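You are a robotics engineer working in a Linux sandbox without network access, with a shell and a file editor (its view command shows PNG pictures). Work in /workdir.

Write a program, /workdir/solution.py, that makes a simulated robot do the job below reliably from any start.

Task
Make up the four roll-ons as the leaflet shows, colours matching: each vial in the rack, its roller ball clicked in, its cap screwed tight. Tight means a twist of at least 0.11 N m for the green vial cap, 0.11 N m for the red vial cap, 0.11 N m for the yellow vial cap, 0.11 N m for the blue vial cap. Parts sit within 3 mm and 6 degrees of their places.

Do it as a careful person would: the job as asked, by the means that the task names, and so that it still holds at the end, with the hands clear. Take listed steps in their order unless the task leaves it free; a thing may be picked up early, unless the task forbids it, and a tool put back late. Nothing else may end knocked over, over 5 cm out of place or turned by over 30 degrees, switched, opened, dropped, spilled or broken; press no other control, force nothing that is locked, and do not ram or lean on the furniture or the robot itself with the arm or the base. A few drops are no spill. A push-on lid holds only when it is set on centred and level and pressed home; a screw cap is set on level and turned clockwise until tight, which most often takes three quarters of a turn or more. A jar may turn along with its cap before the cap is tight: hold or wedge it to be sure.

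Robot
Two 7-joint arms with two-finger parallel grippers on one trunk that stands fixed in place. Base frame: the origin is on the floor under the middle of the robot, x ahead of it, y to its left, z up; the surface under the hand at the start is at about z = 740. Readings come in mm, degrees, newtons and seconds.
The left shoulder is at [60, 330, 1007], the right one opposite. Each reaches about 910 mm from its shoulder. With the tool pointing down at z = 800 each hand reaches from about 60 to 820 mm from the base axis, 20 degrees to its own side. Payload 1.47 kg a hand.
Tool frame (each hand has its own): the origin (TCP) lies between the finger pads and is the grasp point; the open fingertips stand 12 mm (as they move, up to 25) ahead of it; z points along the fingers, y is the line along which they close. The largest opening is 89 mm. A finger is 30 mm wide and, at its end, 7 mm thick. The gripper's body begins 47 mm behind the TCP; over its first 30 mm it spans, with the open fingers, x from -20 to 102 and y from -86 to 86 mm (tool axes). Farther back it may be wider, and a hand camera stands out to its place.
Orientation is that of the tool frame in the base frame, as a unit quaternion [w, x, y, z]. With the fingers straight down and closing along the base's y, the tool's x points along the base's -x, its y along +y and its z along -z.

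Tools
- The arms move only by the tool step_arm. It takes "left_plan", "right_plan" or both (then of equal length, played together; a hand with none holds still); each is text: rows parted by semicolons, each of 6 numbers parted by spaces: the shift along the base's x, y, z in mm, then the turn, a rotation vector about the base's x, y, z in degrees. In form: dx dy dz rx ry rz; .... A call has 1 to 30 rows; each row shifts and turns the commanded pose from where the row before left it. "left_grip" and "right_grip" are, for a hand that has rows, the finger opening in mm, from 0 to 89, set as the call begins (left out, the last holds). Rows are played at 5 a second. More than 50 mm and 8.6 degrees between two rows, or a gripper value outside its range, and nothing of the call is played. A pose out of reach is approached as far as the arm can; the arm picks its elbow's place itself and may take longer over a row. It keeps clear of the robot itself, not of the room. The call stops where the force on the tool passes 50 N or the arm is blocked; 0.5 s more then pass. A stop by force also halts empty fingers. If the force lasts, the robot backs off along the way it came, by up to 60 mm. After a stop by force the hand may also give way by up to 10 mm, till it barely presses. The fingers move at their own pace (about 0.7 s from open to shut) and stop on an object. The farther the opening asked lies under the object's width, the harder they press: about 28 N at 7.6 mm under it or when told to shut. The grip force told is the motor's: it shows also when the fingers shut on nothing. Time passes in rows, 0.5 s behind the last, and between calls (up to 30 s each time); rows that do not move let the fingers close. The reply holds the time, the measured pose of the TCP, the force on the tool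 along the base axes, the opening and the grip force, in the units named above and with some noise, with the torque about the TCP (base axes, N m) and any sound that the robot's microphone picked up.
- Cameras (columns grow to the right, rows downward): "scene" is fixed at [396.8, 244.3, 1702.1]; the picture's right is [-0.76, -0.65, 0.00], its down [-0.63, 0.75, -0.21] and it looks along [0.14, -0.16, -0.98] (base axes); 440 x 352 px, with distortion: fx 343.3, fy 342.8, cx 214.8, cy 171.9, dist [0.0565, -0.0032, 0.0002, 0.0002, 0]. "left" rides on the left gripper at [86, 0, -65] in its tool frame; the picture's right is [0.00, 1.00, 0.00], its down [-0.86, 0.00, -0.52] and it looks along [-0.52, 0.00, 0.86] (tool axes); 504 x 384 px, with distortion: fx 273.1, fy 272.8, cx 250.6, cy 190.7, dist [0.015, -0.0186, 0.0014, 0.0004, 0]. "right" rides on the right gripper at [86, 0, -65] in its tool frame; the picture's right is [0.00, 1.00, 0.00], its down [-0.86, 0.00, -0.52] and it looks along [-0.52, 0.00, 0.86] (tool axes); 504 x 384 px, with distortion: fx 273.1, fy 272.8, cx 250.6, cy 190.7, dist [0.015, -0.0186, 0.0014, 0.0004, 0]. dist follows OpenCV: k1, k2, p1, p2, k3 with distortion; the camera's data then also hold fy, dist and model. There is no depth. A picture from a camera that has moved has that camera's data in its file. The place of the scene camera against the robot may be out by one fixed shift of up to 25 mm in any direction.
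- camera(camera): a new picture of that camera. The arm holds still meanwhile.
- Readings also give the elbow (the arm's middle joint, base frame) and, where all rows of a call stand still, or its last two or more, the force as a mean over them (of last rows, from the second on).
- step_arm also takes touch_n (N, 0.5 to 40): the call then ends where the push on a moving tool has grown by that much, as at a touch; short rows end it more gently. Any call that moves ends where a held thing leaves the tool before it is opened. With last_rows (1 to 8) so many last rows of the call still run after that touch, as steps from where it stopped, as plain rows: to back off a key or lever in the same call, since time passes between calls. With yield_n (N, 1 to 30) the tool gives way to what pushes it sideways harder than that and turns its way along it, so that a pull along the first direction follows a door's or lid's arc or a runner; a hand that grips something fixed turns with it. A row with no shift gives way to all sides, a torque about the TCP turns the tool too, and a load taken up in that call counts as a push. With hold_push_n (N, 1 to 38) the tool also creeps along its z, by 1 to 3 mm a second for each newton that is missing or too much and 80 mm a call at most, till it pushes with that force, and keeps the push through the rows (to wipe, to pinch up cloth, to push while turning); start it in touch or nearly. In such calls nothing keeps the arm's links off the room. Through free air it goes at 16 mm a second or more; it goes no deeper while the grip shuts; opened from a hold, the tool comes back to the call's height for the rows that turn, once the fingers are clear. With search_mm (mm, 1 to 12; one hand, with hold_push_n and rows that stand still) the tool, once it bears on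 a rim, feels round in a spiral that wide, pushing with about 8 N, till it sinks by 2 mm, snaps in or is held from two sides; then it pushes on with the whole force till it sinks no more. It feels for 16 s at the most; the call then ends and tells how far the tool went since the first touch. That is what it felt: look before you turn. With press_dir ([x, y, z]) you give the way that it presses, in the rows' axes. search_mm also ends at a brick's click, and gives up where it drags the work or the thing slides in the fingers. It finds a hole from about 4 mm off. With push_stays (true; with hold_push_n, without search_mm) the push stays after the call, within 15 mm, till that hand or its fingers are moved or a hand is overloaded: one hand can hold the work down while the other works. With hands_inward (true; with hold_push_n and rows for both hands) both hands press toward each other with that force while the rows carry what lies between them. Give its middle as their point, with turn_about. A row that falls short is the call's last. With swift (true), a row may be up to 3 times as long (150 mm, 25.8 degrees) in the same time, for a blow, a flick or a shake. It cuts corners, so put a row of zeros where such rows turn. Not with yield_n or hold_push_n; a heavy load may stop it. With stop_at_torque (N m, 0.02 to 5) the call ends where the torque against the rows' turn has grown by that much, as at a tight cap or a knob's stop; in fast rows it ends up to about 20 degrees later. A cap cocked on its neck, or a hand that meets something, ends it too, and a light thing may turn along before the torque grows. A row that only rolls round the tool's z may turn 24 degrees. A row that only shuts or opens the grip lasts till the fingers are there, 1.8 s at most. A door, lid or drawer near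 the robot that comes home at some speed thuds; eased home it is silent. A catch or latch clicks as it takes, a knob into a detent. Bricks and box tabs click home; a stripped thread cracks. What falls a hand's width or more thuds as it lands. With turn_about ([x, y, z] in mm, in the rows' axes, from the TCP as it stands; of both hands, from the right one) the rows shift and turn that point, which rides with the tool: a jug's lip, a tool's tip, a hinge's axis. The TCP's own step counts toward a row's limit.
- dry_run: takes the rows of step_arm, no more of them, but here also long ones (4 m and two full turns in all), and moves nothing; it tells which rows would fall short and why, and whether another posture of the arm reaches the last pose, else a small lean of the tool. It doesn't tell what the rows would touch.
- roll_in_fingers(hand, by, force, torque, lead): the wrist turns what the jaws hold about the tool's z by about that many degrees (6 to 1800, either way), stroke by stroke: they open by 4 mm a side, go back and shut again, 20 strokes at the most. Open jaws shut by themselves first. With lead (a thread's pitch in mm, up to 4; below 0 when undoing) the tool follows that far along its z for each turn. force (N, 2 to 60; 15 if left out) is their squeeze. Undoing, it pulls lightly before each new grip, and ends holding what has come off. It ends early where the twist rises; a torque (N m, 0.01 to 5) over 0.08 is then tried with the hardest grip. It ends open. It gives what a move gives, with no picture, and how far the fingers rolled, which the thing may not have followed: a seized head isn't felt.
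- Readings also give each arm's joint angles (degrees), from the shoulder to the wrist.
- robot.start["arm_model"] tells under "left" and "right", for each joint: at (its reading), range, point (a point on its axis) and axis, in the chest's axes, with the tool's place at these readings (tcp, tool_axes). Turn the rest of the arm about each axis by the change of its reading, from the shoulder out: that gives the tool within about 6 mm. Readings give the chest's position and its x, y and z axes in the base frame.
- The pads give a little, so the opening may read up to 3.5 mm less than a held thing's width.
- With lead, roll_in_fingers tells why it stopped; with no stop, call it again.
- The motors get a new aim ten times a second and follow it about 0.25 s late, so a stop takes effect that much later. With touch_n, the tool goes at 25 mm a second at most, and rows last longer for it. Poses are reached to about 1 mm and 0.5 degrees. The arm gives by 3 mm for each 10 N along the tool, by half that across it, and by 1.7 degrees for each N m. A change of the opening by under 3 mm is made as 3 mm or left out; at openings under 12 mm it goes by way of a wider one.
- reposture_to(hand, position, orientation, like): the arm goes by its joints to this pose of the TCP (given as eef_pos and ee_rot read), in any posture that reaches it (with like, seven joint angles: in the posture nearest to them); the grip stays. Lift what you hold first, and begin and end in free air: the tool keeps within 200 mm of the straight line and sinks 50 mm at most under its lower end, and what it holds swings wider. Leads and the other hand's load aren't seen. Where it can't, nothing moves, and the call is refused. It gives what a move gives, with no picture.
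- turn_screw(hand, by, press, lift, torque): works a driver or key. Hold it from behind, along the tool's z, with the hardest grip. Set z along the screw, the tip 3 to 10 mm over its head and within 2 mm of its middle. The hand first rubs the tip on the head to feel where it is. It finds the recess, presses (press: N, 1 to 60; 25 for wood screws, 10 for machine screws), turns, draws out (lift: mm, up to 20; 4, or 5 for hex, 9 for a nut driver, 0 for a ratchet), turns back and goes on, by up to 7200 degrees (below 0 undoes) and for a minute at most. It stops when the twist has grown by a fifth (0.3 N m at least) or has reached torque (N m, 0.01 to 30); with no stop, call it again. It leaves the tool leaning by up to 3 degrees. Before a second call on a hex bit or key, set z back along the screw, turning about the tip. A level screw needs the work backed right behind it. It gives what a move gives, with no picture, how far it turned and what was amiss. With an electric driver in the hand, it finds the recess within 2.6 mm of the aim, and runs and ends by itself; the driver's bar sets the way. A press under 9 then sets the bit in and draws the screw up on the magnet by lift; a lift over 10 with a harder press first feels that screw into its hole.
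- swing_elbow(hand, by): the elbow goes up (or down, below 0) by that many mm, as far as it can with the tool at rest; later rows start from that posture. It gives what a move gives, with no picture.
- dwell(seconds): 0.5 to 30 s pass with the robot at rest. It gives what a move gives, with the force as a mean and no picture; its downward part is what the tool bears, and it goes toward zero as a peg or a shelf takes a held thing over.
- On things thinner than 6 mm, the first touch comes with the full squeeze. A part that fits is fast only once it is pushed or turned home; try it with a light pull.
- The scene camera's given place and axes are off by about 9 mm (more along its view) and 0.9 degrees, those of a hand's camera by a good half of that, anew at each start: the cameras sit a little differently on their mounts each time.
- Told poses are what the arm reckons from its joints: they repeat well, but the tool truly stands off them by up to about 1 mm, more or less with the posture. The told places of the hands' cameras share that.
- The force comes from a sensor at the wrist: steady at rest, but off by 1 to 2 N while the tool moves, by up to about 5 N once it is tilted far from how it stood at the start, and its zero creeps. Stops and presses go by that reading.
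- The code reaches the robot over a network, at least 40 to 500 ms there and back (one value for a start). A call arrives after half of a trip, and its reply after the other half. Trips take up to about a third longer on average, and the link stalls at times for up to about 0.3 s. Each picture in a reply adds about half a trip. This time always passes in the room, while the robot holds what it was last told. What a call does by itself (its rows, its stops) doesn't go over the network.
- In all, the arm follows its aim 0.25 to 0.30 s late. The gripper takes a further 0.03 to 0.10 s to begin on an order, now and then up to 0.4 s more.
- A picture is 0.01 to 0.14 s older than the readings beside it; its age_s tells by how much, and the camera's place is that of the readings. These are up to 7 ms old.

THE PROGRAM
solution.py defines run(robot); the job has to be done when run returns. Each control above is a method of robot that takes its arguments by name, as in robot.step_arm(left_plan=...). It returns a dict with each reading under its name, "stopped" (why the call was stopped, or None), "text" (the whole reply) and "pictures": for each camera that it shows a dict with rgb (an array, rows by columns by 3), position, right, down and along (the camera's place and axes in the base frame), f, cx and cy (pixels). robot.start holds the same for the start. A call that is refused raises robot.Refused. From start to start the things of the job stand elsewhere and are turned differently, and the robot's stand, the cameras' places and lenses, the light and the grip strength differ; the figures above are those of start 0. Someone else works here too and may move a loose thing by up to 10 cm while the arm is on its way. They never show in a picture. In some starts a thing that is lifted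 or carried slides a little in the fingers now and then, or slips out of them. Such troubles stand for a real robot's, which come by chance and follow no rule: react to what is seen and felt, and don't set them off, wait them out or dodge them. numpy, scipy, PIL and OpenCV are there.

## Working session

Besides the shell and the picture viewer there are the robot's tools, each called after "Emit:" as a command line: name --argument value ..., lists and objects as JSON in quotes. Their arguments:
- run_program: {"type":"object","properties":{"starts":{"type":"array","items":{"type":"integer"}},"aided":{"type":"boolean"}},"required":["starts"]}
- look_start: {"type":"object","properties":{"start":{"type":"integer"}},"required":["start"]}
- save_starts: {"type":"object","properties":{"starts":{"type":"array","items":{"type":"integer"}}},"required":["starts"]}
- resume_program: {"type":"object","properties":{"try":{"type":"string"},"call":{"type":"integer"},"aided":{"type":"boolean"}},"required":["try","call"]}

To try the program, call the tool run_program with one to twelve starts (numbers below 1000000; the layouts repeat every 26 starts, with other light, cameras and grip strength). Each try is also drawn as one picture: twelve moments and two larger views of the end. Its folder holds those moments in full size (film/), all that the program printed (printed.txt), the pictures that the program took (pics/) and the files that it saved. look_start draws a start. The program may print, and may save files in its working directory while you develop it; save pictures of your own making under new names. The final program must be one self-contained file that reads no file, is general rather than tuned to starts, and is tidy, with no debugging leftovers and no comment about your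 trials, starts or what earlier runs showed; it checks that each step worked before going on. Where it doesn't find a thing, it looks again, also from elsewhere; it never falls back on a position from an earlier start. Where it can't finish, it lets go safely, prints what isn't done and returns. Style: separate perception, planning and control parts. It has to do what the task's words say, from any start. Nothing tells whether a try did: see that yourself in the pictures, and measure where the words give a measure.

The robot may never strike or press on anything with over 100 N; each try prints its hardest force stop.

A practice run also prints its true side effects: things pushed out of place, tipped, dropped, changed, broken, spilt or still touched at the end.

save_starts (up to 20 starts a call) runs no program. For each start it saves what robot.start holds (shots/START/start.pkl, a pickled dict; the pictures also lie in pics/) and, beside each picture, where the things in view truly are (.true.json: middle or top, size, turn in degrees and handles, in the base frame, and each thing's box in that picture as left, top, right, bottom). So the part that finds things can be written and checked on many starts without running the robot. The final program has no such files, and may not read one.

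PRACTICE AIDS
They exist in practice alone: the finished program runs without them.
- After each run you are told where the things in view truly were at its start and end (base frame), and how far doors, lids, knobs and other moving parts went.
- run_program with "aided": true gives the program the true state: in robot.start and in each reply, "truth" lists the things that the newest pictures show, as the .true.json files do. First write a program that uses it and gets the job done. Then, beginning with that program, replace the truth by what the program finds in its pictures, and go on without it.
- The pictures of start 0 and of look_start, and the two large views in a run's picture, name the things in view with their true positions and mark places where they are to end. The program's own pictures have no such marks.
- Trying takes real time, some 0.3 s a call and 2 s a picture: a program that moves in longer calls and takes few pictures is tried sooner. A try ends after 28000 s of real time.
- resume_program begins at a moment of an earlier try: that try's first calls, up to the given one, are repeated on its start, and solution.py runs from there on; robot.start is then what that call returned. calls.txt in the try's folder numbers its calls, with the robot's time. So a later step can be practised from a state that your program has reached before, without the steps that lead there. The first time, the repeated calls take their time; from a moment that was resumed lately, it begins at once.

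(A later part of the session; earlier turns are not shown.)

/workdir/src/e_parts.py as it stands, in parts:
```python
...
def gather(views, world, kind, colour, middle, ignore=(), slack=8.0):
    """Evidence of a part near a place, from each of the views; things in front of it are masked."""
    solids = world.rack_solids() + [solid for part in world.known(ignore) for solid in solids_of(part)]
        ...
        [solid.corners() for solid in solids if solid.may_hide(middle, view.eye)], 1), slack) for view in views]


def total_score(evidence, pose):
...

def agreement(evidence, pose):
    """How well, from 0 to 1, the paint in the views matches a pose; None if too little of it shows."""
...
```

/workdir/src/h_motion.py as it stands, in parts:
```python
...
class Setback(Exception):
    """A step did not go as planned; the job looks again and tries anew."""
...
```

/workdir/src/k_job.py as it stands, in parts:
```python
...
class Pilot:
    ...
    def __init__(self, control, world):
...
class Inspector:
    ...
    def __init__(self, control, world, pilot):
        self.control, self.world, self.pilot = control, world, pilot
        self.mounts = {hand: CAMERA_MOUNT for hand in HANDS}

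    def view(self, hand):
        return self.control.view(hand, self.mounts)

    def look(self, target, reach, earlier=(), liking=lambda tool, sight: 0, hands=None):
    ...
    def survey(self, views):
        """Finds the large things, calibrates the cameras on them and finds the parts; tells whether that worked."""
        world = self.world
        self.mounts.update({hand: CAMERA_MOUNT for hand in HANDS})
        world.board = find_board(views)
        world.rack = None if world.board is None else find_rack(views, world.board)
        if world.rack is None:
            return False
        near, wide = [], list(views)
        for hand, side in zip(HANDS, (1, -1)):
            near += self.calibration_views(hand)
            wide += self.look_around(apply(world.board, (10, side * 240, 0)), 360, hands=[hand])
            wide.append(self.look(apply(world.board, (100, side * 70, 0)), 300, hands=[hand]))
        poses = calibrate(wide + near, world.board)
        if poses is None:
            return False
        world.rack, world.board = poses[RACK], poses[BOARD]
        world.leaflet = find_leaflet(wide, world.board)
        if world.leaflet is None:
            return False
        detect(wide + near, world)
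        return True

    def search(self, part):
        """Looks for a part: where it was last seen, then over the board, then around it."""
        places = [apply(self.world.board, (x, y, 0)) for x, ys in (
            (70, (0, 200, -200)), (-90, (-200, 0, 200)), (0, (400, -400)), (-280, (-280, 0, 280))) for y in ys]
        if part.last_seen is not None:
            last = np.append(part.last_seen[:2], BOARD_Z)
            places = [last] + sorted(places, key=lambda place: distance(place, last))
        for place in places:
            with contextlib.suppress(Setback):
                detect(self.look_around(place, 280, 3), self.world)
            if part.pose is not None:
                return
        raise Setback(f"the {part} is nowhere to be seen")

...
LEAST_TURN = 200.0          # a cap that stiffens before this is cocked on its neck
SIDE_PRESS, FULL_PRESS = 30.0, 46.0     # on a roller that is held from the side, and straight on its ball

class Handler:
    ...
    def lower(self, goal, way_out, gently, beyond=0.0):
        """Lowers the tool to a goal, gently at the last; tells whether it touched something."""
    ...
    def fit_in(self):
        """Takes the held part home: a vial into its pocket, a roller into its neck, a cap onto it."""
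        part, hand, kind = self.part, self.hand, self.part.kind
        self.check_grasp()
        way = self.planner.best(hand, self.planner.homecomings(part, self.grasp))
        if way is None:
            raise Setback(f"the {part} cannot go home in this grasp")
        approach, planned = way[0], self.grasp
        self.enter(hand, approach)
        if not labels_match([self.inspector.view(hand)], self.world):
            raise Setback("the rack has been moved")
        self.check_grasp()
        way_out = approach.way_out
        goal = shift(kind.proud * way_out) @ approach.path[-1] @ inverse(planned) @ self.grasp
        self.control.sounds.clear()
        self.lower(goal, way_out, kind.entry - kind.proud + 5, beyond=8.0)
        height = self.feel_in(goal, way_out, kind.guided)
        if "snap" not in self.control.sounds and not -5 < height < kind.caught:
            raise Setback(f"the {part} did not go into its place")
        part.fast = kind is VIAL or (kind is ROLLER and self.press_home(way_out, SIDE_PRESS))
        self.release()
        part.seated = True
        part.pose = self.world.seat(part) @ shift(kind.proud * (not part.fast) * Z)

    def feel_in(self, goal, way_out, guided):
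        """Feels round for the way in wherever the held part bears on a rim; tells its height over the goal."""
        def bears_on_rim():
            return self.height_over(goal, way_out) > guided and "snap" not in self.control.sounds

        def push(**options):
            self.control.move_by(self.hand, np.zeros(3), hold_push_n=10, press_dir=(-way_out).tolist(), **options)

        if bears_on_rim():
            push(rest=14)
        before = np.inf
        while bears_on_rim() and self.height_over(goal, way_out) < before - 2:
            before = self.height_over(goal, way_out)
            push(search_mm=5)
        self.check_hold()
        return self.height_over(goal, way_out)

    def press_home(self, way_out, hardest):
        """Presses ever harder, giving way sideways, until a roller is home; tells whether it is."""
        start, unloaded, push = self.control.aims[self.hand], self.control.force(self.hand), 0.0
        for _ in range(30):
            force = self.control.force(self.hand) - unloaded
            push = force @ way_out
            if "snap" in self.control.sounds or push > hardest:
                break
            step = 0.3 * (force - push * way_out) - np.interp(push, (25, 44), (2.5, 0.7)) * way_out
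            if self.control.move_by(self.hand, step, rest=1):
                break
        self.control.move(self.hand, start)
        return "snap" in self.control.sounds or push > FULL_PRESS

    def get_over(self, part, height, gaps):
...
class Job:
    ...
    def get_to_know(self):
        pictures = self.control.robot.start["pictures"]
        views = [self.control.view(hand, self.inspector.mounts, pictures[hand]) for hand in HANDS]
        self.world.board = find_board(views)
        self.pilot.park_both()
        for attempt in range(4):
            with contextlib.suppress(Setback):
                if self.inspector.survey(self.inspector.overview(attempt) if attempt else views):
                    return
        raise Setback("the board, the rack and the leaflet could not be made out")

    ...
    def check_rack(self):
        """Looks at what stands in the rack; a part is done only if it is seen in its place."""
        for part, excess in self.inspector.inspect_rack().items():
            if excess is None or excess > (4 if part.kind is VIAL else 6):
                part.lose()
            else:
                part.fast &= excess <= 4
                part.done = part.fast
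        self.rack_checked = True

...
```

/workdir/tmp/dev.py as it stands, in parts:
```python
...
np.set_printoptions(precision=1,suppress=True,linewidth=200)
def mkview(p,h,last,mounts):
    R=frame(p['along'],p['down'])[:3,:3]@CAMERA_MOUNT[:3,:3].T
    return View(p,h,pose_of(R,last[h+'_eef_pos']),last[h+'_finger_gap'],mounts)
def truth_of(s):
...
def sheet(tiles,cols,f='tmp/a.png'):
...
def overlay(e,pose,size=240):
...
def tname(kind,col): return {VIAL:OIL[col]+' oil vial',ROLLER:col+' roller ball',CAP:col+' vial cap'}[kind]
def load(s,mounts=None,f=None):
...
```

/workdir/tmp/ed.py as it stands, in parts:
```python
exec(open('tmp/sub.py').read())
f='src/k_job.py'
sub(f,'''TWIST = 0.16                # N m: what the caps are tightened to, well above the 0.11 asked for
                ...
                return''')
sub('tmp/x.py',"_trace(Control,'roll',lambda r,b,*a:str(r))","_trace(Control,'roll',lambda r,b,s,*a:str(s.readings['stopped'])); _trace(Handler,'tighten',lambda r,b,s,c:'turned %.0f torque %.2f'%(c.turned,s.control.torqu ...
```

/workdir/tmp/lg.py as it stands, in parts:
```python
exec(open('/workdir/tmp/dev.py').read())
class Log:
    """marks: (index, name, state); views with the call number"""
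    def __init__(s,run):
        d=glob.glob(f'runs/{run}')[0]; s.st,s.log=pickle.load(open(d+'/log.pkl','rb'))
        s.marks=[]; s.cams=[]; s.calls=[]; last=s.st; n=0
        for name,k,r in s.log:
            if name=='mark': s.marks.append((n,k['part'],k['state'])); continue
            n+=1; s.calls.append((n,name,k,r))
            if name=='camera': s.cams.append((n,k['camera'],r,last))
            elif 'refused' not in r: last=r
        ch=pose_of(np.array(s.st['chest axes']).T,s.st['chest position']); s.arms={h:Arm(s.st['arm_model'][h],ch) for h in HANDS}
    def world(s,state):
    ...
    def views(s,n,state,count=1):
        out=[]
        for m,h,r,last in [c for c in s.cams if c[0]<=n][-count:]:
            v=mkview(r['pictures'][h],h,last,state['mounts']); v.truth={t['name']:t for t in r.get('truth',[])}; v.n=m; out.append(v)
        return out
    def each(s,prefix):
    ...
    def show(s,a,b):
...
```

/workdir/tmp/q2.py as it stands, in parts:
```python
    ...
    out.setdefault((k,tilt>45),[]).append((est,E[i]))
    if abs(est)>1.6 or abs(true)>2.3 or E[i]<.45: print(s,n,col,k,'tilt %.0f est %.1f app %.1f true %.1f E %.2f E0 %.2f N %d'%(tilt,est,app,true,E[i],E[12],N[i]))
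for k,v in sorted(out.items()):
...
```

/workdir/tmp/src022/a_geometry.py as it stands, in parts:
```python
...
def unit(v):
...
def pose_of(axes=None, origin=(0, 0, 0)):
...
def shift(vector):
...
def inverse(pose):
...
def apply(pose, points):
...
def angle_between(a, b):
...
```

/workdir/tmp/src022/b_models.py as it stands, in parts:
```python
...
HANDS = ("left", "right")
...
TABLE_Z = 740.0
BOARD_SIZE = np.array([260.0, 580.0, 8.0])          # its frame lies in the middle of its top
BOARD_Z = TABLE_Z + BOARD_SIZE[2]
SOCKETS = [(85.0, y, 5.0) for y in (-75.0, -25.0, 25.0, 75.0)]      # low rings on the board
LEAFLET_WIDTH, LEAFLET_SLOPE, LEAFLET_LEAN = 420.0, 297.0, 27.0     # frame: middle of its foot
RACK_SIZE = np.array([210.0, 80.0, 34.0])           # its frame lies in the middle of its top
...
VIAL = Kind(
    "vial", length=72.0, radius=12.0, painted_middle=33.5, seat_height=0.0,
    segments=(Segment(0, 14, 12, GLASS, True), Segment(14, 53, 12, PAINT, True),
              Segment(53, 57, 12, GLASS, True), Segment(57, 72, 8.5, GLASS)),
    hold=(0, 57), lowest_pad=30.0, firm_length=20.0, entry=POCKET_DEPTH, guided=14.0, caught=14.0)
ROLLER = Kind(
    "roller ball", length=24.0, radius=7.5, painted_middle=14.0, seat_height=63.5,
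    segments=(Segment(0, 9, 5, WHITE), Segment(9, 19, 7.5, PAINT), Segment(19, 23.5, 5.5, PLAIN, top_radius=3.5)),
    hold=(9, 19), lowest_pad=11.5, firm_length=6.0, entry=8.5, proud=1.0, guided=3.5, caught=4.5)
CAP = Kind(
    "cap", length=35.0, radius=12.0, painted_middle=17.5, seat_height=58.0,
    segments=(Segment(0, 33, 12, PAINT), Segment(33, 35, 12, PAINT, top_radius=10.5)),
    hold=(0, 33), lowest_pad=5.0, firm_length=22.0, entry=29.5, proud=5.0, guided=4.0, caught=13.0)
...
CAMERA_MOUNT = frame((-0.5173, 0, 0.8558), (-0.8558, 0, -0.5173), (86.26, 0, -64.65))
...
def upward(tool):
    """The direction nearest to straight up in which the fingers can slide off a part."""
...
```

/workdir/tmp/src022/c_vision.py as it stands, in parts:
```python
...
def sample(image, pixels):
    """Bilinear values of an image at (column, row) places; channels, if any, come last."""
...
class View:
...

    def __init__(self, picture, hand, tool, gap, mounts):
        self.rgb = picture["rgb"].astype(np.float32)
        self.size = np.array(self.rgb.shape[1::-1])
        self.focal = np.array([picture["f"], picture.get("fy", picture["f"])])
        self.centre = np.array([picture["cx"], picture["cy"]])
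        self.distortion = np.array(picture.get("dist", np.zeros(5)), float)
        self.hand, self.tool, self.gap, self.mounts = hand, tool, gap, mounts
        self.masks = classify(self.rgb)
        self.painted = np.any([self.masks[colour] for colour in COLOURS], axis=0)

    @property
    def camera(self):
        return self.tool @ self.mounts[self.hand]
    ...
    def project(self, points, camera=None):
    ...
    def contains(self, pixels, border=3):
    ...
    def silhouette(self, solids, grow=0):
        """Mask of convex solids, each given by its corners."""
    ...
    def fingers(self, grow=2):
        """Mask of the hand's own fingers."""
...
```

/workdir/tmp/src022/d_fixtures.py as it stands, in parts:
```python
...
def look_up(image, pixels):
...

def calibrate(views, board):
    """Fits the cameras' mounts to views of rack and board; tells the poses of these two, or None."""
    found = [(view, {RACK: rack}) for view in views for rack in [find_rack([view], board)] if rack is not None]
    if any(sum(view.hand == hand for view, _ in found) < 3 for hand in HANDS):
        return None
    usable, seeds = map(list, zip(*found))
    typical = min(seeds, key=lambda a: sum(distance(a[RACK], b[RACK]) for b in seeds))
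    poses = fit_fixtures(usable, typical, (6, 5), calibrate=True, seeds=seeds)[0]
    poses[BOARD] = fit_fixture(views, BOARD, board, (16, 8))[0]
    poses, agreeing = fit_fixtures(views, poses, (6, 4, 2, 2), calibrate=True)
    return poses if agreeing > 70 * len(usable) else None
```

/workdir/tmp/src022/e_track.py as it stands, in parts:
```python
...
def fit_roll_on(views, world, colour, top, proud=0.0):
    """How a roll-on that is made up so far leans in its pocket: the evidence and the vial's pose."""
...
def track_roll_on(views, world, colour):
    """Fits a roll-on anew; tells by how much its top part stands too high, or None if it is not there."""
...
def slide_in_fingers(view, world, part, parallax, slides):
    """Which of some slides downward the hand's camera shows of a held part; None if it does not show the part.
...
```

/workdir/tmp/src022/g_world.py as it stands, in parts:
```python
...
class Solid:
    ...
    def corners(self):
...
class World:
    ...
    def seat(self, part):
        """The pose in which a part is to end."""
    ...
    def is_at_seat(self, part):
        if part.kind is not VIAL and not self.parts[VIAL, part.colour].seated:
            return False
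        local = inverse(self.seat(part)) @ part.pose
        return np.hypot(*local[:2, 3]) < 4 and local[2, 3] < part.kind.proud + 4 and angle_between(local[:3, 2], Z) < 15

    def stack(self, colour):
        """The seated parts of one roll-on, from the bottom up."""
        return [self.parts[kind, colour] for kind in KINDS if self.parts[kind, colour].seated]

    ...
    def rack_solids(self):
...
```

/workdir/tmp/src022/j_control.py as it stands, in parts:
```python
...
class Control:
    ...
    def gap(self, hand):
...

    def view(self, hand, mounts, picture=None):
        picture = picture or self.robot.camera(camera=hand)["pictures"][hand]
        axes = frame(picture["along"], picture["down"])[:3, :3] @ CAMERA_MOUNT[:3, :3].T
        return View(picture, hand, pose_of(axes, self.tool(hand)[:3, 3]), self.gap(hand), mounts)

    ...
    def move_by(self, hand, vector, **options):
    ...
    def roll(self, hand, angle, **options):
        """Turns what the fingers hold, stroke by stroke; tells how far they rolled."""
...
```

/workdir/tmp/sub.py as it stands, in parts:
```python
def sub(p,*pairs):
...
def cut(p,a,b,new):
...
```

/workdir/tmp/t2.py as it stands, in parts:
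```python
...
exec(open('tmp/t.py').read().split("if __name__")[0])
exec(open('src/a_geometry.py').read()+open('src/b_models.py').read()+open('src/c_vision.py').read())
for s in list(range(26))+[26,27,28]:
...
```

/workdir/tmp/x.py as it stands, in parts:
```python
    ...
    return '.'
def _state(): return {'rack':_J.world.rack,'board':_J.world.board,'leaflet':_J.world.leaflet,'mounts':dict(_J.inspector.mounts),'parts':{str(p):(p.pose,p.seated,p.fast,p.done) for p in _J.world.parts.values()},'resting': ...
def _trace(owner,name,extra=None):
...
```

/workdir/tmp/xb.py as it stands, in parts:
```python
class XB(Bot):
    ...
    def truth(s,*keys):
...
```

View /workdir/tmp/a.png

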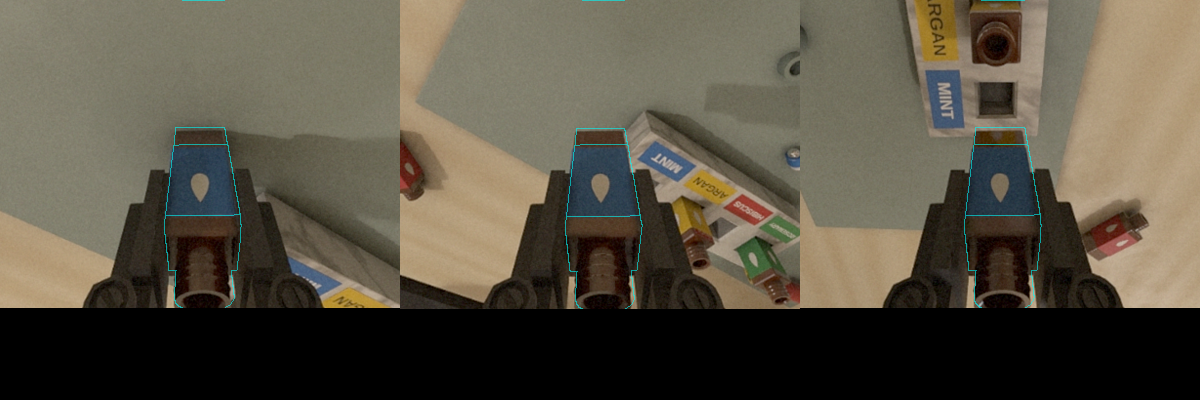

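```bash
cd /workdir && cat > tmp/err.py <<'E'
exec(open('/workdir/tmp/lg.py').read())
rows=[]
runs=sorted(r for a in sys.argv[2:] for r in glob.glob('runs/'+a) if glob.glob(r+'/log.pkl'))
for run in runs[int(sys.argv[1])::2]:
    L=Log(run[5:]); marks=list(L.each(''))
    for i,(n,name,state,w,p) in enumerate(marks):
        if not name.startswith('feel_in'): continue
        held,grasp,_=state['held']; p=[q for q in w.parts.values() if str(q)==held][0]; h=state['working']
        m,_,k,r=L.calls[n-2]     # before the gentle lowering
        if 'truth' not in r or h+'_eef_pos' not in r: continue
        T={t['name']:t for t in r['truth']}; t=T.get(tname(p.kind,p.colour)); b=T.get(tname(VIAL,p.colour))
        if t is None or b is None or p.kind is VIAL: continue
        tool=pose_of(Rotation.from_quat(np.roll(r[h+'_ee_rot'],-1)).as_matrix(),r[h+'_eef_pos'])
        believed=apply(tool@inverse(grasp),p.kind.length/2*Z)
        e_held=(np.array(t['centre'])-believed); e_vial=(np.array(b['centre'])-w.parts[VIAL,p.colour].middle)
        neck=apply(w.parts[VIAL,p.colour].pose,72*Z)-apply(w.seat(w.parts[VIAL,p.colour]),72*Z)
        rel=np.array(t['centre'])-np.array(b['centre'])
        rows.append((run[5:],held,h,e_held@tool[:3,:3],e_vial@tool[:3,:3],rel[:2],t['tilt'],b['tilt'],neck[:2],tool[:3,2],e_held,e_vial))
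pickle.dump(rows,open(f'tmp/err{sys.argv[1]}.pkl','wb'))
E
(python3 tmp/err.py 0 '022_*' '023_*' & python3 tmp/err.py 1 '022_*' '023_*'; wait); cat > tmp/q.py <<'E'
import pickle,numpy as np
np.set_printoptions(precision=1,suppress=True,linewidth=200)
R=pickle.load(open('tmp/err0.pkl','rb'))+pickle.load(open('tmp/err1.pkl','rb'))
for kind in ('roller','cap'):
    S=[r for r in R if kind in r[1]]
    print(kind,len(S),'held err (tool axes) mean',np.mean([r[3] for r in S],axis=0),'sd',np.std([r[3] for r in S],axis=0),'| vial err base mean',np.mean([r[11] for r in S],axis=0),'sd',np.std([r[11] for r in S],axis=0),'| rel',np.percentile([np.linalg.norm(r[5]) for r in S],(50,75,90,100)))
for r in sorted(R,key=lambda r:-np.linalg.norm(r[5]))[:14]: print(r[0],r[1][:10],r[2][0],'held',r[3],'vial',r[4],'rel',r[5],'tilts',r[6],r[7],'neck',r[8],'toolz',r[9])
E
python3 tmp/q.py
```

```text
roller 98 held err (tool axes) mean [ 0.6 -0.   0.2] sd [1.  0.5 1.1] | vial err base mean [-0.1 -0.1  0.8] sd [0.7 0.7 0.7] | rel [1.4 2.2 3.2 9.2]
cap 96 held err (tool axes) mean [ 0.6 -0.   0.3] sd [1.  0.6 1.1] | vial err base mean [-0.1 -0.1  0.8] sd [0.7 0.7 0.8] | rel [ 2.   2.9  3.9 11. ]
022_start14 yellow cap r held [-0.7 -0.8 -0.9] vial [1.6 0.7 0.2] rel [-11.   1.] tilts 8 8 neck [-0.2  0.2] toolz [1.  0.1 0.1]
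022_start14 green cap l held [ 0.3 -0.1  0.5] vial [0.8 0.  1.2] rel [-10.   0.] tilts 8 8 neck [-0.5  0.6] toolz [-0.7 -0.7 -0.1]
022_start14 red cap r held [-0.5  0.2  0.5] vial [ 0.5 -0.1  0. ] rel [-10.   0.] tilts 8 8 neck [-0.3  0.7] toolz [1. 0. 0.]
022_start14 blue rolle r held [ 2.  -1.2 -0.2] vial [ 0.9 -0.  -0.2] rel [-9. -2.] tilts 8 8 neck [-0.3 -0. ] toolz [-0.5  0.8 -0.1]
022_start14 blue cap r held [-0.6 -0.5 -0.4] vial [ 1.4 -0.9 -0.1] rel [-9. -2.] tilts 7 8 neck [-0.  -0.3] toolz [-0.6  0.8 -0.1]
022_start14 yellow rol r held [-0.  -0.4  1.5] vial [ 1.3 -0.4 -0. ] rel [-8.  1.] tilts 7 8 neck [-0.   0.2] toolz [-0.5  0.8 -0.2]
022_start14 green roll l held [0.1 0.3 0.6] vial [0.8 0.1 0.6] rel [-8. -1.] tilts 12 8 neck [-0.1 -0.1] toolz [-0.7 -0.7 -0.1]
022_start14 red roller l held [-0.7 -0.1  0.4] vial [-0.2 -0.1  0.3] rel [-8.  0.] tilts 8 8 neck [-0.4  0.7] toolz [-0.7 -0.6 -0.2]
022_start21 blue cap r held [ 0.7 -0.6  1.1] vial [0.1 0.7 0.6] rel [-7. -1.] tilts 4 4 neck [ 0.3 -1. ] toolz [-0.6  0.8 -0. ]
022_start25 yellow rol r held [ 2.  -0.6 -5.9] vial [ 3.8 -0.8 -0. ] rel [-3.  5.] tilts 7 0 neck [0.1 0.5] toolz [ 0.6 -0.8 -0. ]
022_start21 yellow cap r held [0.4 0.8 0.5] vial [ 0.9 -0.5 -0.2] rel [-5. -2.] tilts 4 4 neck [ 0.2 -0.7] toolz [ 0.8 -0.6  0.1]
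022_start21 red cap r held [0.9 1.4 1. ] vial [ 1.  -0.1 -0.8] rel [-5. -2.] tilts 4 4 neck [-0.1 -0.4] toolz [ 0.8 -0.6  0.1]
022_start21 yellow rol r held [ 0.4 -0.6 -0.7] vial [ 0.3  0.4 -1.2] rel [-5.  1.] tilts 2 4 neck [-0.1  0.3] toolz [-0.4  0.9 -0. ]
022_start21 blue rolle l held [ 0.6  0.1 -0.2] vial [ 1.3 -0.8 -0.6] rel [-5. -1.] tilts 5 4 neck [ 0.2 -1.4] toolz [ 0.6 -0.8  0. ]
```

```bash
cd /workdir && cat > tmp/q.py <<'E'
import pickle,numpy as np
np.set_printoptions(precision=1,suppress=True,linewidth=200)
R=pickle.load(open('tmp/err0.pkl','rb'))+pickle.load(open('tmp/err1.pkl','rb'))
f=lambda r:np.linalg.norm((r[10]-r[11])[:2])
print(np.percentile([f(r) for r in R],(50,75,90,95,100)))
for r in sorted(R,key=lambda r:-f(r))[:12]: print(r[0],r[1][:10],r[2][0],'held',r[3],'vial',r[4],'miss %.1f'%f(r),'tilts',r[6],r[7],'neck',r[8])
exec(open('/workdir/tmp/lg.py').read())
L=Log('023_start56')
def tr(n,names):
    r=L.calls[n-1][3]; return [(t['name'][:6],t['centre'],t['tilt']) for t in r.get('truth',[]) if t['name'] in names]
for n in (200,202,203,205,213,214,215,216,364,365,366,367,368):
    L.show(n,n); print('      ',tr(n,(tname(VIAL,'red'),tname(ROLLER,'red'))))
E
python3 tmp/q.py | sed 's/press_dir.*\]//' | cut -c1-180
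```

```text
[1.2 1.7 2.3 2.7 5.8]
022_start25 yellow rol r held [ 2.  -0.6 -5.9] vial [ 3.8 -0.8 -0. ] miss 5.8 tilts 7 0 neck [0.1 0.5]
022_start25 green cap r held [ 0.3 -0.8  3.3] vial [ 0.4 -2.1 -0.7] miss 4.2 tilts 0 0 neck [ 0.5 -0. ]
023_start56 red roller l held [0.8 1.1 2. ] vial [ 0.5  0.4 -1.5] miss 3.6 tilts 2 1 neck [ 2.2 -2. ]
022_start18 yellow cap l held [-0.1 -1.1  1.5] vial [ 1.6  1.6 -0.3] miss 3.3 tilts 1 0 neck [ 0.5 -0.5]
022_start25 green roll r held [-0.2  0.  -2.8] vial [1.4 1.8 0.1] miss 3.1 tilts 1 0 neck [0.3 0.5]
023_start56 red roller l held [0.6 1.1 2.2] vial [ 0.3  0.4 -0.8] miss 3.0 tilts 1 1 neck [ 1.1 -0.2]
022_start15 green cap r held [ 1.2  0.3 -1.4] vial [0.5 0.3 1.6] miss 3.0 tilts 0 0 neck [-0.2 -0.5]
023_start54 green cap l held [ 2.  -0.7 -2.4] vial [ 0.7  1.3 -0.1] miss 3.0 tilts 4 0 neck [0.7 0.3]
022_start13 blue cap r held [0.1 0.6 0.5] vial [-0.6  0.  -2.4] miss 2.9 tilts 2 1 neck [0.5 0.5]
022_start25 green cap l held [-0.3 -0.1  1.1] vial [ 1.4  0.5 -1.6] miss 2.8 tilts 1 0 neck [-0.3 -0.2]
023_start61 red cap r held [-0.3  2.9  0.4] vial [0.5 0.3 0.9] miss 2.7 tilts 0 0 neck [-0.2 -0.2]
022_start25 blue cap r held [ 1.4 -0.3 -3.4] vial [ 4.7 -0.1 -1.2] miss 2.7 tilts 2 0 neck [-0.5  0.1]
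200 camera left
       [('hibisc', [570.0, -24.0, 795.0], 1), ('red ro', [736.0, 159.0, 755.0], 90)]
202 step_a l 12x[0.0 0.0 -1.5 0.0 0.0 0.0] {'touch_n': 4} [727.  170.9 774.7] F [-0.4 -0.1  0.2] M [0.01, -0.05, -0.02] gap 30.4  
       [('hibisc', [570.0, -24.0, 795.0], 1), ('red ro', [736.0, 159.0, 755.0], 90)]
203 step_a l 1x[0.0 0.0 0.0 0.0 0.0 0.0] {'left_grip': 0.0} [727.1 170.9 775. ] F [-0.6  0.1  0.4] M [-0.02, -0.1, -0.02] gap 14.4  
       [('hibisc', [570.0, -24.0, 795.0], 1), ('red ro', [737.0, 160.0, 755.0], 90)]
205 step_a l 8x[0.0 -0.1 11.2 -0.0 -0.0 -0.0]  [726.9 170.5 864.7] F [-0.3 -0.4 -0.1] M [0.07, -0.06, -0.02] gap 14.4  
       [('hibisc', [570.0, -24.0, 795.0], 1), ('red ro', [736.0, 159.0, 845.0], 90)]
213 step_a l 5x[-0.1 0.2 -8.3 -0.0 0.0 0.0] {'touch_n': 7} [566.9  -8.6 862.3] F [-0.9 -0.7  0.6] M [0.09, 0.02, 0.15] gap 14.4  
       [('hibisc', [570.0, -24.0, 795.0], 1), ('red ro', [571.0, -29.0, 848.0], 2)]
214 step_a l 14x[-0.0 0.0 -1.5 0.0 0.0 0.0] {'touch_n': 4} [567.1  -8.9 857. ] F [-1.2 -0.7  1.6] M [0.08, 0.03, 0.17] gap 14.4 stopped in row 7 (left hand): the force on the tool 
       [('hibisc', [570.0, -24.0, 795.0], 1), ('red ro', [571.0, -29.0, 843.0], 1)]
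215 step_a l 15x[0.0 0.0 0.0 0.0 0.0 0.0] {'hold_push_n': 10, ' gap 14.4  
       [('hibisc', [570.0, -25.0, 795.0], 1), ('red ro', [572.0, -31.0, 843.0], 1)]
216 step_a l 1x[0.0 0.0 0.0 0.0 0.0 0.0] {'hold_push_n': 10, ' gap 14.4  
       [('hibisc', [569.0, -26.0, 796.0], 5), ('red ro', [572.0, -37.0, 843.0], 2)]
364 step_a l 2x[0.1 0.1 0.5 -0.0 0.0 -0.2]  [564.6  -6.  862.9] F [-0.5 -1.1  0.5] M [0.09, 0.02, 0.1] gap 14.4  
       [('hibisc', [570.0, -24.0, 795.0], 1), ('red ro', [570.0, -27.0, 849.0], 1)]
365 step_a l 2x[-0.2 -0.1 -0.7 0.1 0.0 0.3]  [564.4  -6.2 861.8] F [-0.6 -0.6  0.9] M [0.14, 0.04, 0.11] gap 14.4  
       [('hibisc', [570.0, -24.0, 795.0], 1), ('red ro', [570.0, -27.0, 848.0], 1)]
366 step_a l 14x[0.0 -0.0 -1.5 0.0 0.0 0.0] {'touch_n': 4} [564.6  -6.1 857. ] F [-0.7 -0.8  1.7] M [0.14, 0.04, 0.15] gap 14.4 stopped in row 7 (left hand): the force on the tool 
       [('hibisc', [570.0, -24.0, 795.0], 1), ('red ro', [570.0, -27.0, 843.0], 1)]
367 step_a l 15x[0.0 0.0 0.0 0.0 0.0 0.0] {'hold_push_n': 10, ' gap 14.4  
       [('hibisc', [570.0, -25.0, 795.0], 2), ('red ro', [571.0, -29.0, 843.0], 1)]
368 step_a l 1x[0.0 0.0 0.0 0.0 0.0 0.0] {'hold_push_n': 10, ' gap 14.4  
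       [('hibisc', [570.0, -22.0, 796.0], 4), ('red ro', [570.0, -24.0, 844.0], 2)]
```

```bash
cd /workdir && cat > tmp/e.py <<'E'
exec(open('tmp/sub.py').read())
sub('src/c_vision.py','''    def __init__(self, picture, hand, tool, gap, mounts):
        self.rgb = picture["rgb"].astype(np.float32)
        self.size = np.array(self.rgb.shape[1::-1])
''','''    def __init__(self, picture, hand, tool, gap, mounts, gains=1.0):
        self.raw = picture["rgb"]
        self.size = np.array(self.raw.shape[1::-1])
''','''self.mounts = hand, tool, gap, mounts
        self.masks''','''self.mounts = hand, tool, gap, mounts
        self.develop(gains)

    def develop(self, gains):
        self.rgb = np.float32(self.raw * gains)
        self.masks''')
sub('src/b_models.py','''BOARD_Z = TABLE_Z + BOARD_SIZE[2]
''','''BOARD_Z = TABLE_Z + BOARD_SIZE[2]
BOARD_COLOUR = np.array([87.0, 88.0, 72.0])         # in a picture with no colour cast
''')
sub('src/d_fixtures.py','''def calibrate(views, board):''','''def white_balance(views, board, occluders):
    """The gains for red, green and blue that make some views show the board in its true colour."""
    points, colours = apply(board, list(itertools.product(range(-120, 121, 8), range(-280, 281, 8), [0]))), []
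    for view in views:
        pixels = view.project(points)
        shown = view.contains(pixels) & ~look_up(view.fingers(4) | view.silhouette(occluders, 6), pixels)
        colours.append(sample(np.float32(view.raw), pixels[shown]))
    return BOARD_COLOUR / np.median(np.vstack(colours), axis=0)


def calibrate(views, board):''')
sub('src/j_control.py','''    def view(self, hand, mounts, picture=None):''','''    def view(self, hand, mounts, gains, picture=None):''',
'''self.gap(hand), mounts)''','''self.gap(hand), mounts, gains)''')
sub('src/k_job.py','''        self.mounts = {hand: CAMERA_MOUNT for hand in HANDS}

    def view(self, hand):
        return self.control.view(hand, self.mounts)
''','''        self.mounts = dict.fromkeys(HANDS, CAMERA_MOUNT)
        self.gains = dict.fromkeys(HANDS, 1.0)

    def view(self, hand, picture=None):
        return self.control.view(hand, self.mounts, self.gains[hand], picture)
''',
'''        self.mounts.update({hand: CAMERA_MOUNT for hand in HANDS})''','''        self.mounts.update(dict.fromkeys(HANDS, CAMERA_MOUNT))''',
'''        poses = calibrate(wide + near, world.board)
''','''        self.balance(wide + near)
        poses = calibrate(wide + near, world.board)
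''',
'''    def search(self, part):''','''    def balance(self, views):
        """Takes each camera's colour cast out of these views and of those to come."""
        rack = [solid.corners() for solid in self.world.rack_solids()]
        for hand in HANDS:
            self.gains[hand] = white_balance([view for view in views if view.hand == hand], self.world.board, rack)
        for view in views:
            view.develop(self.gains[view.hand])

    def search(self, part):''',
'''        views = [self.control.view(hand, self.inspector.mounts, pictures[hand]) for hand in HANDS]''',
'''        views = [self.inspector.view(hand, pictures[hand]) for hand in HANDS]''')
sub('tmp/x.py',"'mounts':dict(_J.inspector.mounts),","'mounts':dict(_J.inspector.mounts),'gains':dict(_J.inspector.gains),")
sub('tmp/lg.py',"v=mkview(r['pictures'][h],h,last,state['mounts']); v.truth","v=mkview(r['pictures'][h],h,last,state['mounts'],(s.gains or state.get('gains') or {}).get(h,1.0)); v.truth",
"        s.marks=[];","        s.gains=None; s.marks=[];")
sub('tmp/dev.py',"def mkview(p,h,last,mounts):","def mkview(p,h,last,mounts,gains=1.0):","last[h+'_finger_gap'],mounts)","last[h+'_finger_gap'],mounts,gains)")
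E
python3 tmp/e.py && cat > tmp/ro.py <<'E'
exec(open('/workdir/tmp/lg.py').read())
WB={(o[0],o[1]):BOARD_COLOUR/o[2] for f in (0,1) for o in pickle.load(open(f'tmp/wb{f}.pkl','rb'))}
runs=sorted(r for r in glob.glob('runs/022_*')+glob.glob('runs/023_*') if glob.glob(r+'/log.pkl'))
rows=[]; import collections
for run in runs[int(sys.argv[1])::2]:
    L=Log(run[5:]); cnt=collections.Counter()
    for n,name,state,w,p in L.each('track_roll_on'):
        c=name.split()[1]; top=w.stack(c)[-1]; cnt[c,top.kind.name,top.fast]+=1
        if cnt[c,top.kind.name,top.fast]>(2 if c=='blue' else 1): continue
        row=[run[5:],n,c,top.kind.name,top.fast]
        for g in (None,{h:WB[run[5:],h] for h in HANDS}):
            L.gains=g; vs=L.views(n,state,2); w=L.world(state); st=w.stack(c); top=st[-1]
            ev,pose=fit_roll_on(vs,w,c,top.kind,0 if top.fast else top.kind.proud)
            margin=total_score(ev,pose)-total_score(*fit_roll_on(vs,w,c,st[-2].kind)) if len(st)>1 else agreement(ev,pose)
            T={**vs[0].truth,**vs[1].truth}.get(tname(VIAL,c))
            err=None if T is None else (apply(pose,36*Z)-T['centre'])[:2]
            row+=[track_roll_on(vs,w,c),margin,angle_between(pose[:3,2],w.rack[:3,2]),err]
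        rows.append(row)
pickle.dump(rows,open(f'tmp/ro{sys.argv[1]}.pkl','wb'))
E
time sh two.sh tmp/ro.py; cat > tmp/ro2.py <<'E'
import pickle,numpy as np
np.set_printoptions(precision=2,suppress=True,linewidth=200)
R=pickle.load(open('tmp/ro0.pkl','rb'))+pickle.load(open('tmp/ro1.pkl','rb'))
for kind,fast in (('vial',True),('roller ball',True),('cap',False),('cap',True)):
    S=[r for r in R if r[3]==kind and r[4]==fast]
    for o,nm in ((5,'raw'),(9,'bal')):
        h=[r[o] for r in S if r[o] is not None]; m=[r[o+1] for r in S if r[o+1] is not None]
        print(kind,fast,nm,len(S),'None',len(S)-len(h),'height',np.percentile(h,(0,5,50,95,100)),'margin',np.percentile(m,(0,2,10,50)),'lean',np.percentile([r[o+2] for r in S],(50,95,100)))
E
python3 tmp/ro2.py
```

```text
vial True raw 119 None 1 height [-1.26 -0.99 -0.3   0.56  1.31] margin [0.35 0.69 0.75 0.83] lean [0.54 1.3  2.15]
vial True bal 119 None 0 height [-1.3  -1.01 -0.33  0.39  0.96] margin [0.68 0.73 0.76 0.83] lean [0.52 1.3  1.82]
roller ball True raw 118 None 0 height [0.  0.  1.5 1.5 3. ] margin [181.45 259.17 326.32 390.61] lean [0.48 1.02 1.51]
roller ball True bal 118 None 0 height [-1.5  0.   1.5  1.5  3. ] margin [257.08 276.79 330.47 398.32] lean [0.51 1.09 1.51]
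cap False raw 94 None 0 height [-3.   -2.02  0.    1.5   1.5 ] margin [1401.51 1466.32 1628.45 1834.76] lean [0.58 1.24 1.92]
cap False bal 94 None 0 height [-3.  -3.   0.   1.5  1.5] margin [1315.62 1426.14 1613.59 1842.9 ] lean [0.6  1.25 1.93]
cap True raw 99 None 0 height [-3.  -3.  -1.5  1.5  1.5] margin [1330.01 1429.74 1660.75 1917.53] lean [0.5 1.1 1.5]
cap True bal 99 None 0 height [-3.  -3.  -1.5  1.5  1.5] margin [1292.81 1502.26 1689.11 1935.44] lean [0.5  1.13 1.5 ]
real	3m54.530s
user	7m34.485s
sys	0m1.033s
```

```bash
cd /workdir && cat > tmp/e.py <<'E'
exec(open('tmp/sub.py').read())
sub('src/k_job.py','''                part.fast &= excess <= 4
''','''                part.fast &= part.kind is not CAP or excess <= 4
''',
'''SIDE_PRESS, FULL_PRESS = 30.0, 46.0 ''','''SIDE_PRESS, FULL_PRESS = 30.0, 44.0 ''',
'''        return "snap" in self.control.sounds or push > FULL_PRESS
''','''        return "snap" in self.control.sounds or push > FULL_PRESS - 4
''',
'''        self.lower(goal, way_out, kind.entry - kind.proud + 5, beyond=8.0)
        height = self.feel_in(goal, way_out, kind.guided)
        if "snap" not in self.control.sounds and not -5 < height < kind.caught:
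            raise Setback(f"the {part} did not go into its place")
        part.fast''','''        self.set_in(goal, way_out)
        part.fast''',
'''    def feel_in(self, goal, way_out, guided):''','''    def set_in(self, goal, way_out):
        """Lowers the held part into its place; where it bears on a rim, tries beside that along the pads too."""
        kind, along = self.part.kind, unit(np.cross(goal[:3, 1], way_out))
        for offset in (0.0, -3.5, 3.5):
            if offset:
                self.control.move_by(self.hand, 8 * way_out)
            self.lower(shift(offset * along) @ goal, way_out, kind.entry - kind.proud + 5, beyond=8.0)
            height = self.feel_in(goal, way_out, kind.guided)
            if "snap" in self.control.sounds or -5 < height < kind.caught:
                return
            if height < 0:
                break
        raise Setback(f"the {self.part} did not go into its place")

    def feel_in(self, goal, way_out, guided):''')
cut('src/g_world.py','        local = inverse(self.seat(part)) @ part.pose','\n    def stack','''        seat, kind = self.seat(part), part.kind
        *aside, above = apply(inverse(seat), part.middle) - kind.length / 2 * Z
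        upright = angle_between(part.pose[:3, 2], seat[:3, 2]) < 30
        return upright and np.hypot(*aside) < kind.radius and abs(above - kind.proud) < 5
''')
E
python3 tmp/e.py; grep -n "is_at_seat" -A8 src/g_world.py; grep -n "def work_on" -A16 src/k_job.py
```

```text
70:    def is_at_seat(self, part):
71-        if part.kind is not VIAL and not self.parts[VIAL, part.colour].seated:
72-            return False
73-        seat, kind = self.seat(part), part.kind
74-        *aside, above = apply(inverse(seat), part.middle) - kind.length / 2 * Z
75-        upright = angle_between(part.pose[:3, 2], seat[:3, 2]) < 30
76-        return upright and np.hypot(*aside) < kind.radius and abs(above - kind.proud) < 5
77-
78-    def stack(self, colour):
501:    def work_on(self, part):
502-        if not self.rack_checked:
503-            self.check_rack()
504-        if not part.seated:
505-            self.inspector.inspect(part)
506-            part.seated = self.world.is_at_seat(part)
507-            part.fast |= part.seated and part.kind is VIAL
508-            if not part.seated and not self.bring_home(part):
509-                return
510-            self.check_rack()
511-        if part.seated and not part.fast:
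512-            (self.handler.screw_down if part.kind is CAP else self.handler.click_in)(part)
513-            self.check_rack()
514-
515-    def run(self):
516-        self.get_to_know()
517-        while (part := self.next_part()) is not None:
```

```bash
cd /workdir && grep -n "red roller\|obstacle\|Setb" runs/023_start59/trace.txt | cut -c1-140; grep -n "red roller\|obstacle\|Setb" runs/019_start7/trace.txt | cut -c1-140; grep -n "red roller\|obstacle\|Setb\|lower" runs/023_start60/trace.txt | sed -n '9,40p' | cut -c1-140; cat tmp/lay.py
```

```text
78: 215  419s track_part(red roller ball) -> 0.61 moved [-1.1  0.   0. ] turned 24.8
79: 215  420s transfer(red roller ball) -> None 
80: 215  420s obstacle_to(red roller ball) -> None 
81:Setback: there is no way to pick the red roller ball up.
122: 308  564s track_part(red roller ball) -> 0.66 moved [ 0.2 -0.8  0. ] turned 1.7
123: 308  565s transfer(red roller ball) -> left tilt46 open26 cost142 STOPOVER 
124: 312  570s glance_at(red roller ball) -> (798.9 202.5 747.5|0.89 0.46 0.00) moved [-0.2  0.3  0. ] turned 0.0
126: 318  577s slide_in_fingers(red roller ball) -> 1.50 
127: 319  580s pick_up(red roller ball) -> None gap 14.7
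130: 336  607s track_part(red roller ball) -> 0.34 moved [-2.  -5.6  0. ] turned 2.3
131: 336  607s transfer(red roller ball) -> left tilt0 open31 cost0 
132: 341  612s glance_at(red roller ball) -> (449.6 40.8 747.5|-1.00 -0.04 0.00) moved [-0.6  0.3  0. ] turned 0.0
134: 348  619s slide_in_fingers(red roller ball) -> 0.50 
135: 349  622s pick_up(red roller ball) -> None gap 15.2
136: 350  622s slide_in_fingers(red roller ball) -> 0.50 
137: 356  634s slide_in_fingers(red roller ball) -> 0.00 
68: 205  373s track_part(red roller ball) -> 0.67 moved [-0.2 -0.3  0. ] turned 2.2
69: 205  375s transfer(red roller ball) -> left tilt46 open26 cost45 STOPOVER 
70: 209  381s glance_at(red roller ball) -> (797.8 200.8 747.5|0.89 0.46 0.00) moved [-0.6 -0.3  0. ] turned 0.0
72: 214  391s pick_up(red roller ball) -> None gap 14.9
105: 310  590s track_part(red roller ball) -> 0.37 moved [-2.3 -2.6  0. ] turned 1.2
106: 310  591s transfer(red roller ball) -> right tilt0 open31 cost0 
107: 315  598s glance_at(red roller ball) -> (450.8 72.8 747.5|-1.00 0.02 0.00) moved [1.2 0.5 0. ] turned 0.0
109: 320  607s pick_up(red roller ball) -> None gap 14.9
110: 321  607s slide_in_fingers(red roller ball) -> -0.50 
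111: 327  620s slide_in_fingers(red roller ball) -> 0.50 
64: 181  389s lower() -> False height -0.2 lateral 0.2 force [ 0.2  0.1 -0.2]
67: 190  406s lower() -> False height 0.2 lateral 0.1 force [-0.7 -0.3  2.9]
69: 199  417s track_part(red roller ball) -> 0.51 moved [ 0.8 -0.3  0. ] turned 0.2
70: 199  417s transfer(red roller ball) -> right tilt8 open31 cost0 
71: 204  424s glance_at(red roller ball) -> (727.8 -136.3 755.5|-0.92 0.39 0.00) moved [ 1.3 -0.2  0. ] turned 0.0
72: 209  430s lower() -> False height 0.3 lateral 0.4 force [-0.1  0.7  0.2]
73: 211  432s slide_in_fingers(red roller ball) -> -0.50 
74: 212  435s pick_up(red roller ball) -> None gap 14.8
75: 213  436s slide_in_fingers(red roller ball) -> 0.00 
76: 219  449s slide_in_fingers(red roller ball) -> 15.00 
77:Setback: the red roller ball does not sit in the fingers as it should.
79: 229  469s lower() -> True height 0.7 lateral 0.6 force [0.  0.4 1.1]
90: 254  503s lower() -> False height -0.6 lateral 0.3 force [ 0.4 -0.5  0.5]
95: 266  530s lower() -> True height 1.3 lateral 0.1 force [ 0.3 -0.3  1.4]
107: 294  571s lower() -> False height -0.6 lateral 0.7 force [ 0.3 -0.6  0.7]
112: 306  590s lower() -> True height -0.2 lateral 0.4 force [ 0.5 -0.3  1. ]
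126: 339  643s lower() -> False height -0.4 lateral 1.1 force [ 0.3 -0.5  0.7]
131: 351  664s lower() -> True height 0.1 lateral 0.5 force [ 0.6 -0.2  1.5]
140: 372  694s track_part(red roller ball) -> 0.58 moved [0.2 0.2 0. ] turned 0.6
141: 372  695s transfer(red roller ball) -> right tilt8 open31 cost0 
142: 377  701s glance_at(red roller ball) -> (360.6 -135.3 747.5|-1.00 0.02 0.00) moved [-0.4  0.1  0. ] turned 0.0
143: 382  708s lower() -> False height -0.2 lateral 1.0 force [0.2 0.  0.1]
144: 384  709s slide_in_fingers(red roller ball) -> -1.00 
145: 385  712s pick_up(red roller ball) -> None gap 14.4
146: 386  712s slide_in_fingers(red roller ball) -> 0.00 
147: 393  726s slide_in_fingers(red roller ball) -> 16.00 
148:Setback: the red roller ball does not sit in the fingers as it should.
149: 403  747s lower() -> False height -0.4 lateral 0.6 force [-0.6 -0.9  1.4]
157: 417  769s track_part(red roller ball) -> 0.00 moved [0. 0. 0.] turned 0.0
158: 420  773s track_part(red roller ball) -> None moved [0. 0. 0.] turned 0.0
159:Setback: the red roller ball is not where it was.
166: 430  792s search(red roller ball) -> None 
exec(open('/workdir/tmp/dev.py').read())
def world_of(s):
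    W=pickle.load(open(f'tmp/worlds{s%2}.pkl','rb'))
    w=World(); w.rack,w.board,w.leaflet,D,rest=W[s]
    for p in w.parts.values(): p.pose=D[str(p)]
    st=pickle.load(open(f'shots/{s}/start.pkl','rb')); ch=pose_of(np.array(st['chest axes']).T,st['chest position']); arms={h:Arm(st['arm_model'][h],ch) for h in HANDS}
    return w,Planner(w,arms,rest)
def advance(w,kind,colour):
    for k in KINDS:
        for c in COLOURS:
            p=w.parts[k,c]
            if (k,c)==(kind,colour): return p
            p.pose=w.seat(p); p.seated=True
```

```bash
cd /workdir && cat > tmp/sl.py <<'E'
exec(open('/workdir/tmp/lg.py').read())
import re
runs=sorted(r for a in sys.argv[2:] for r in glob.glob('runs/'+a) if glob.glob(r+'/log.pkl'))
ims=[]
for run in runs[int(sys.argv[1])::2]:
    L=Log(run[5:]); tr=[l for l in open(run+'/trace.txt') if 'slide_in_fingers(' in l]
    for (n,name,state,w,p),l in zip(L.each('slide_in_fingers'),tr):
        v=L.views(n,state,1)[0]; t=v.truth.get(tname(p.kind,p.colour)); got=l.split('->')[1].strip()
        if t is None: print(run[5:],n,p,got,'no truth'); continue
        d=np.array(t['centre'])-p.middle; true=-d@upward(v.tool)
        if got=='None' or abs(float(got)-true)>3.5 or np.linalg.norm(d)>4.5:
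            print(run[5:],n,p,'got',got,'true %.1f'%true,'tool axes',d@v.tool[:3,:3],'tilt',t['tilt'],'toolz %.1f'%v.tool[2,2])
            if got=='None' or abs(float(got)-true)>3.5:
                e=gather([v],w,p.kind,p.colour,p.middle,[p],slack=25)[0]; im=overlay(e,p.pose,260); cv2.putText(im,run[10:]+' %d'%n,(2,14),0,.5,(255,255,255)); ims.append(im)
pickle.dump(ims,open(f'tmp/sl{sys.argv[1]}.pkl','wb'))
E
(python3 tmp/sl.py 0 '022_*' '023_*' & python3 tmp/sl.py 1 '022_*' '023_*'; wait) | sort; python3 -c "
exec(open('/workdir/tmp/dev.py').read())
sheet(pickle.load(open('tmp/sl0.pkl','rb'))+pickle.load(open('tmp/sl1.pkl','rb')),6)"
```

```text
022_start15 426 green cap got -3.50 true 0.3 tool axes [ 1.7  0.  -0.6] tilt 89 toolz -0.9
022_start18 258 green roller ball got 13.50 true 1.1 tool axes [-0.7  0.2  2.5] tilt 1 toolz -0.2
022_start18 500 green cap got None true -0.0 tool axes [-0.6 -0.4  0.2] tilt 90 toolz -1.0
022_start18 90 red vial got 19.50 true 15.5 tool axes [-0.7 -0.3 15.5] tilt 8 toolz -1.0
022_start25 383 yellow roller ball got 0.00 true -3.6 tool axes [ 1.   1.4 -3.5] tilt 90 toolz -1.0
022_start25 387 yellow roller ball got 0.50 true -2.3 tool axes [ 2.3 -0.6 -5.3] tilt 7 toolz 0.0
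022_start25 433 blue roller ball got 3.50 true -1.8 tool axes [ 1.2  0.3 -2.3] tilt 17 toolz -0.3
022_start25 606 red cap got 0.50 true -3.1 tool axes [ 0.8 -0.5 -3.3] tilt 90 toolz -1.0
023_start54 125 yellow vial got 28.50 true -0.6 tool axes [ 3.4 -1.4 19.9] tilt 25 toolz -0.1
023_start60 219 red roller ball got 15.00 true -1.5 tool axes [ 1.4 -0.4 -0.5] tilt 2 toolz -0.1
023_start60 393 red roller ball got 16.00 true 0.5 tool axes [-0.5 -0.6  0.4] tilt 0 toolz -0.1
023_start61 193 blue vial got 2.50 true 1.6 tool axes [-8.1  0.2  3.5] tilt 0 toolz -1.0
```

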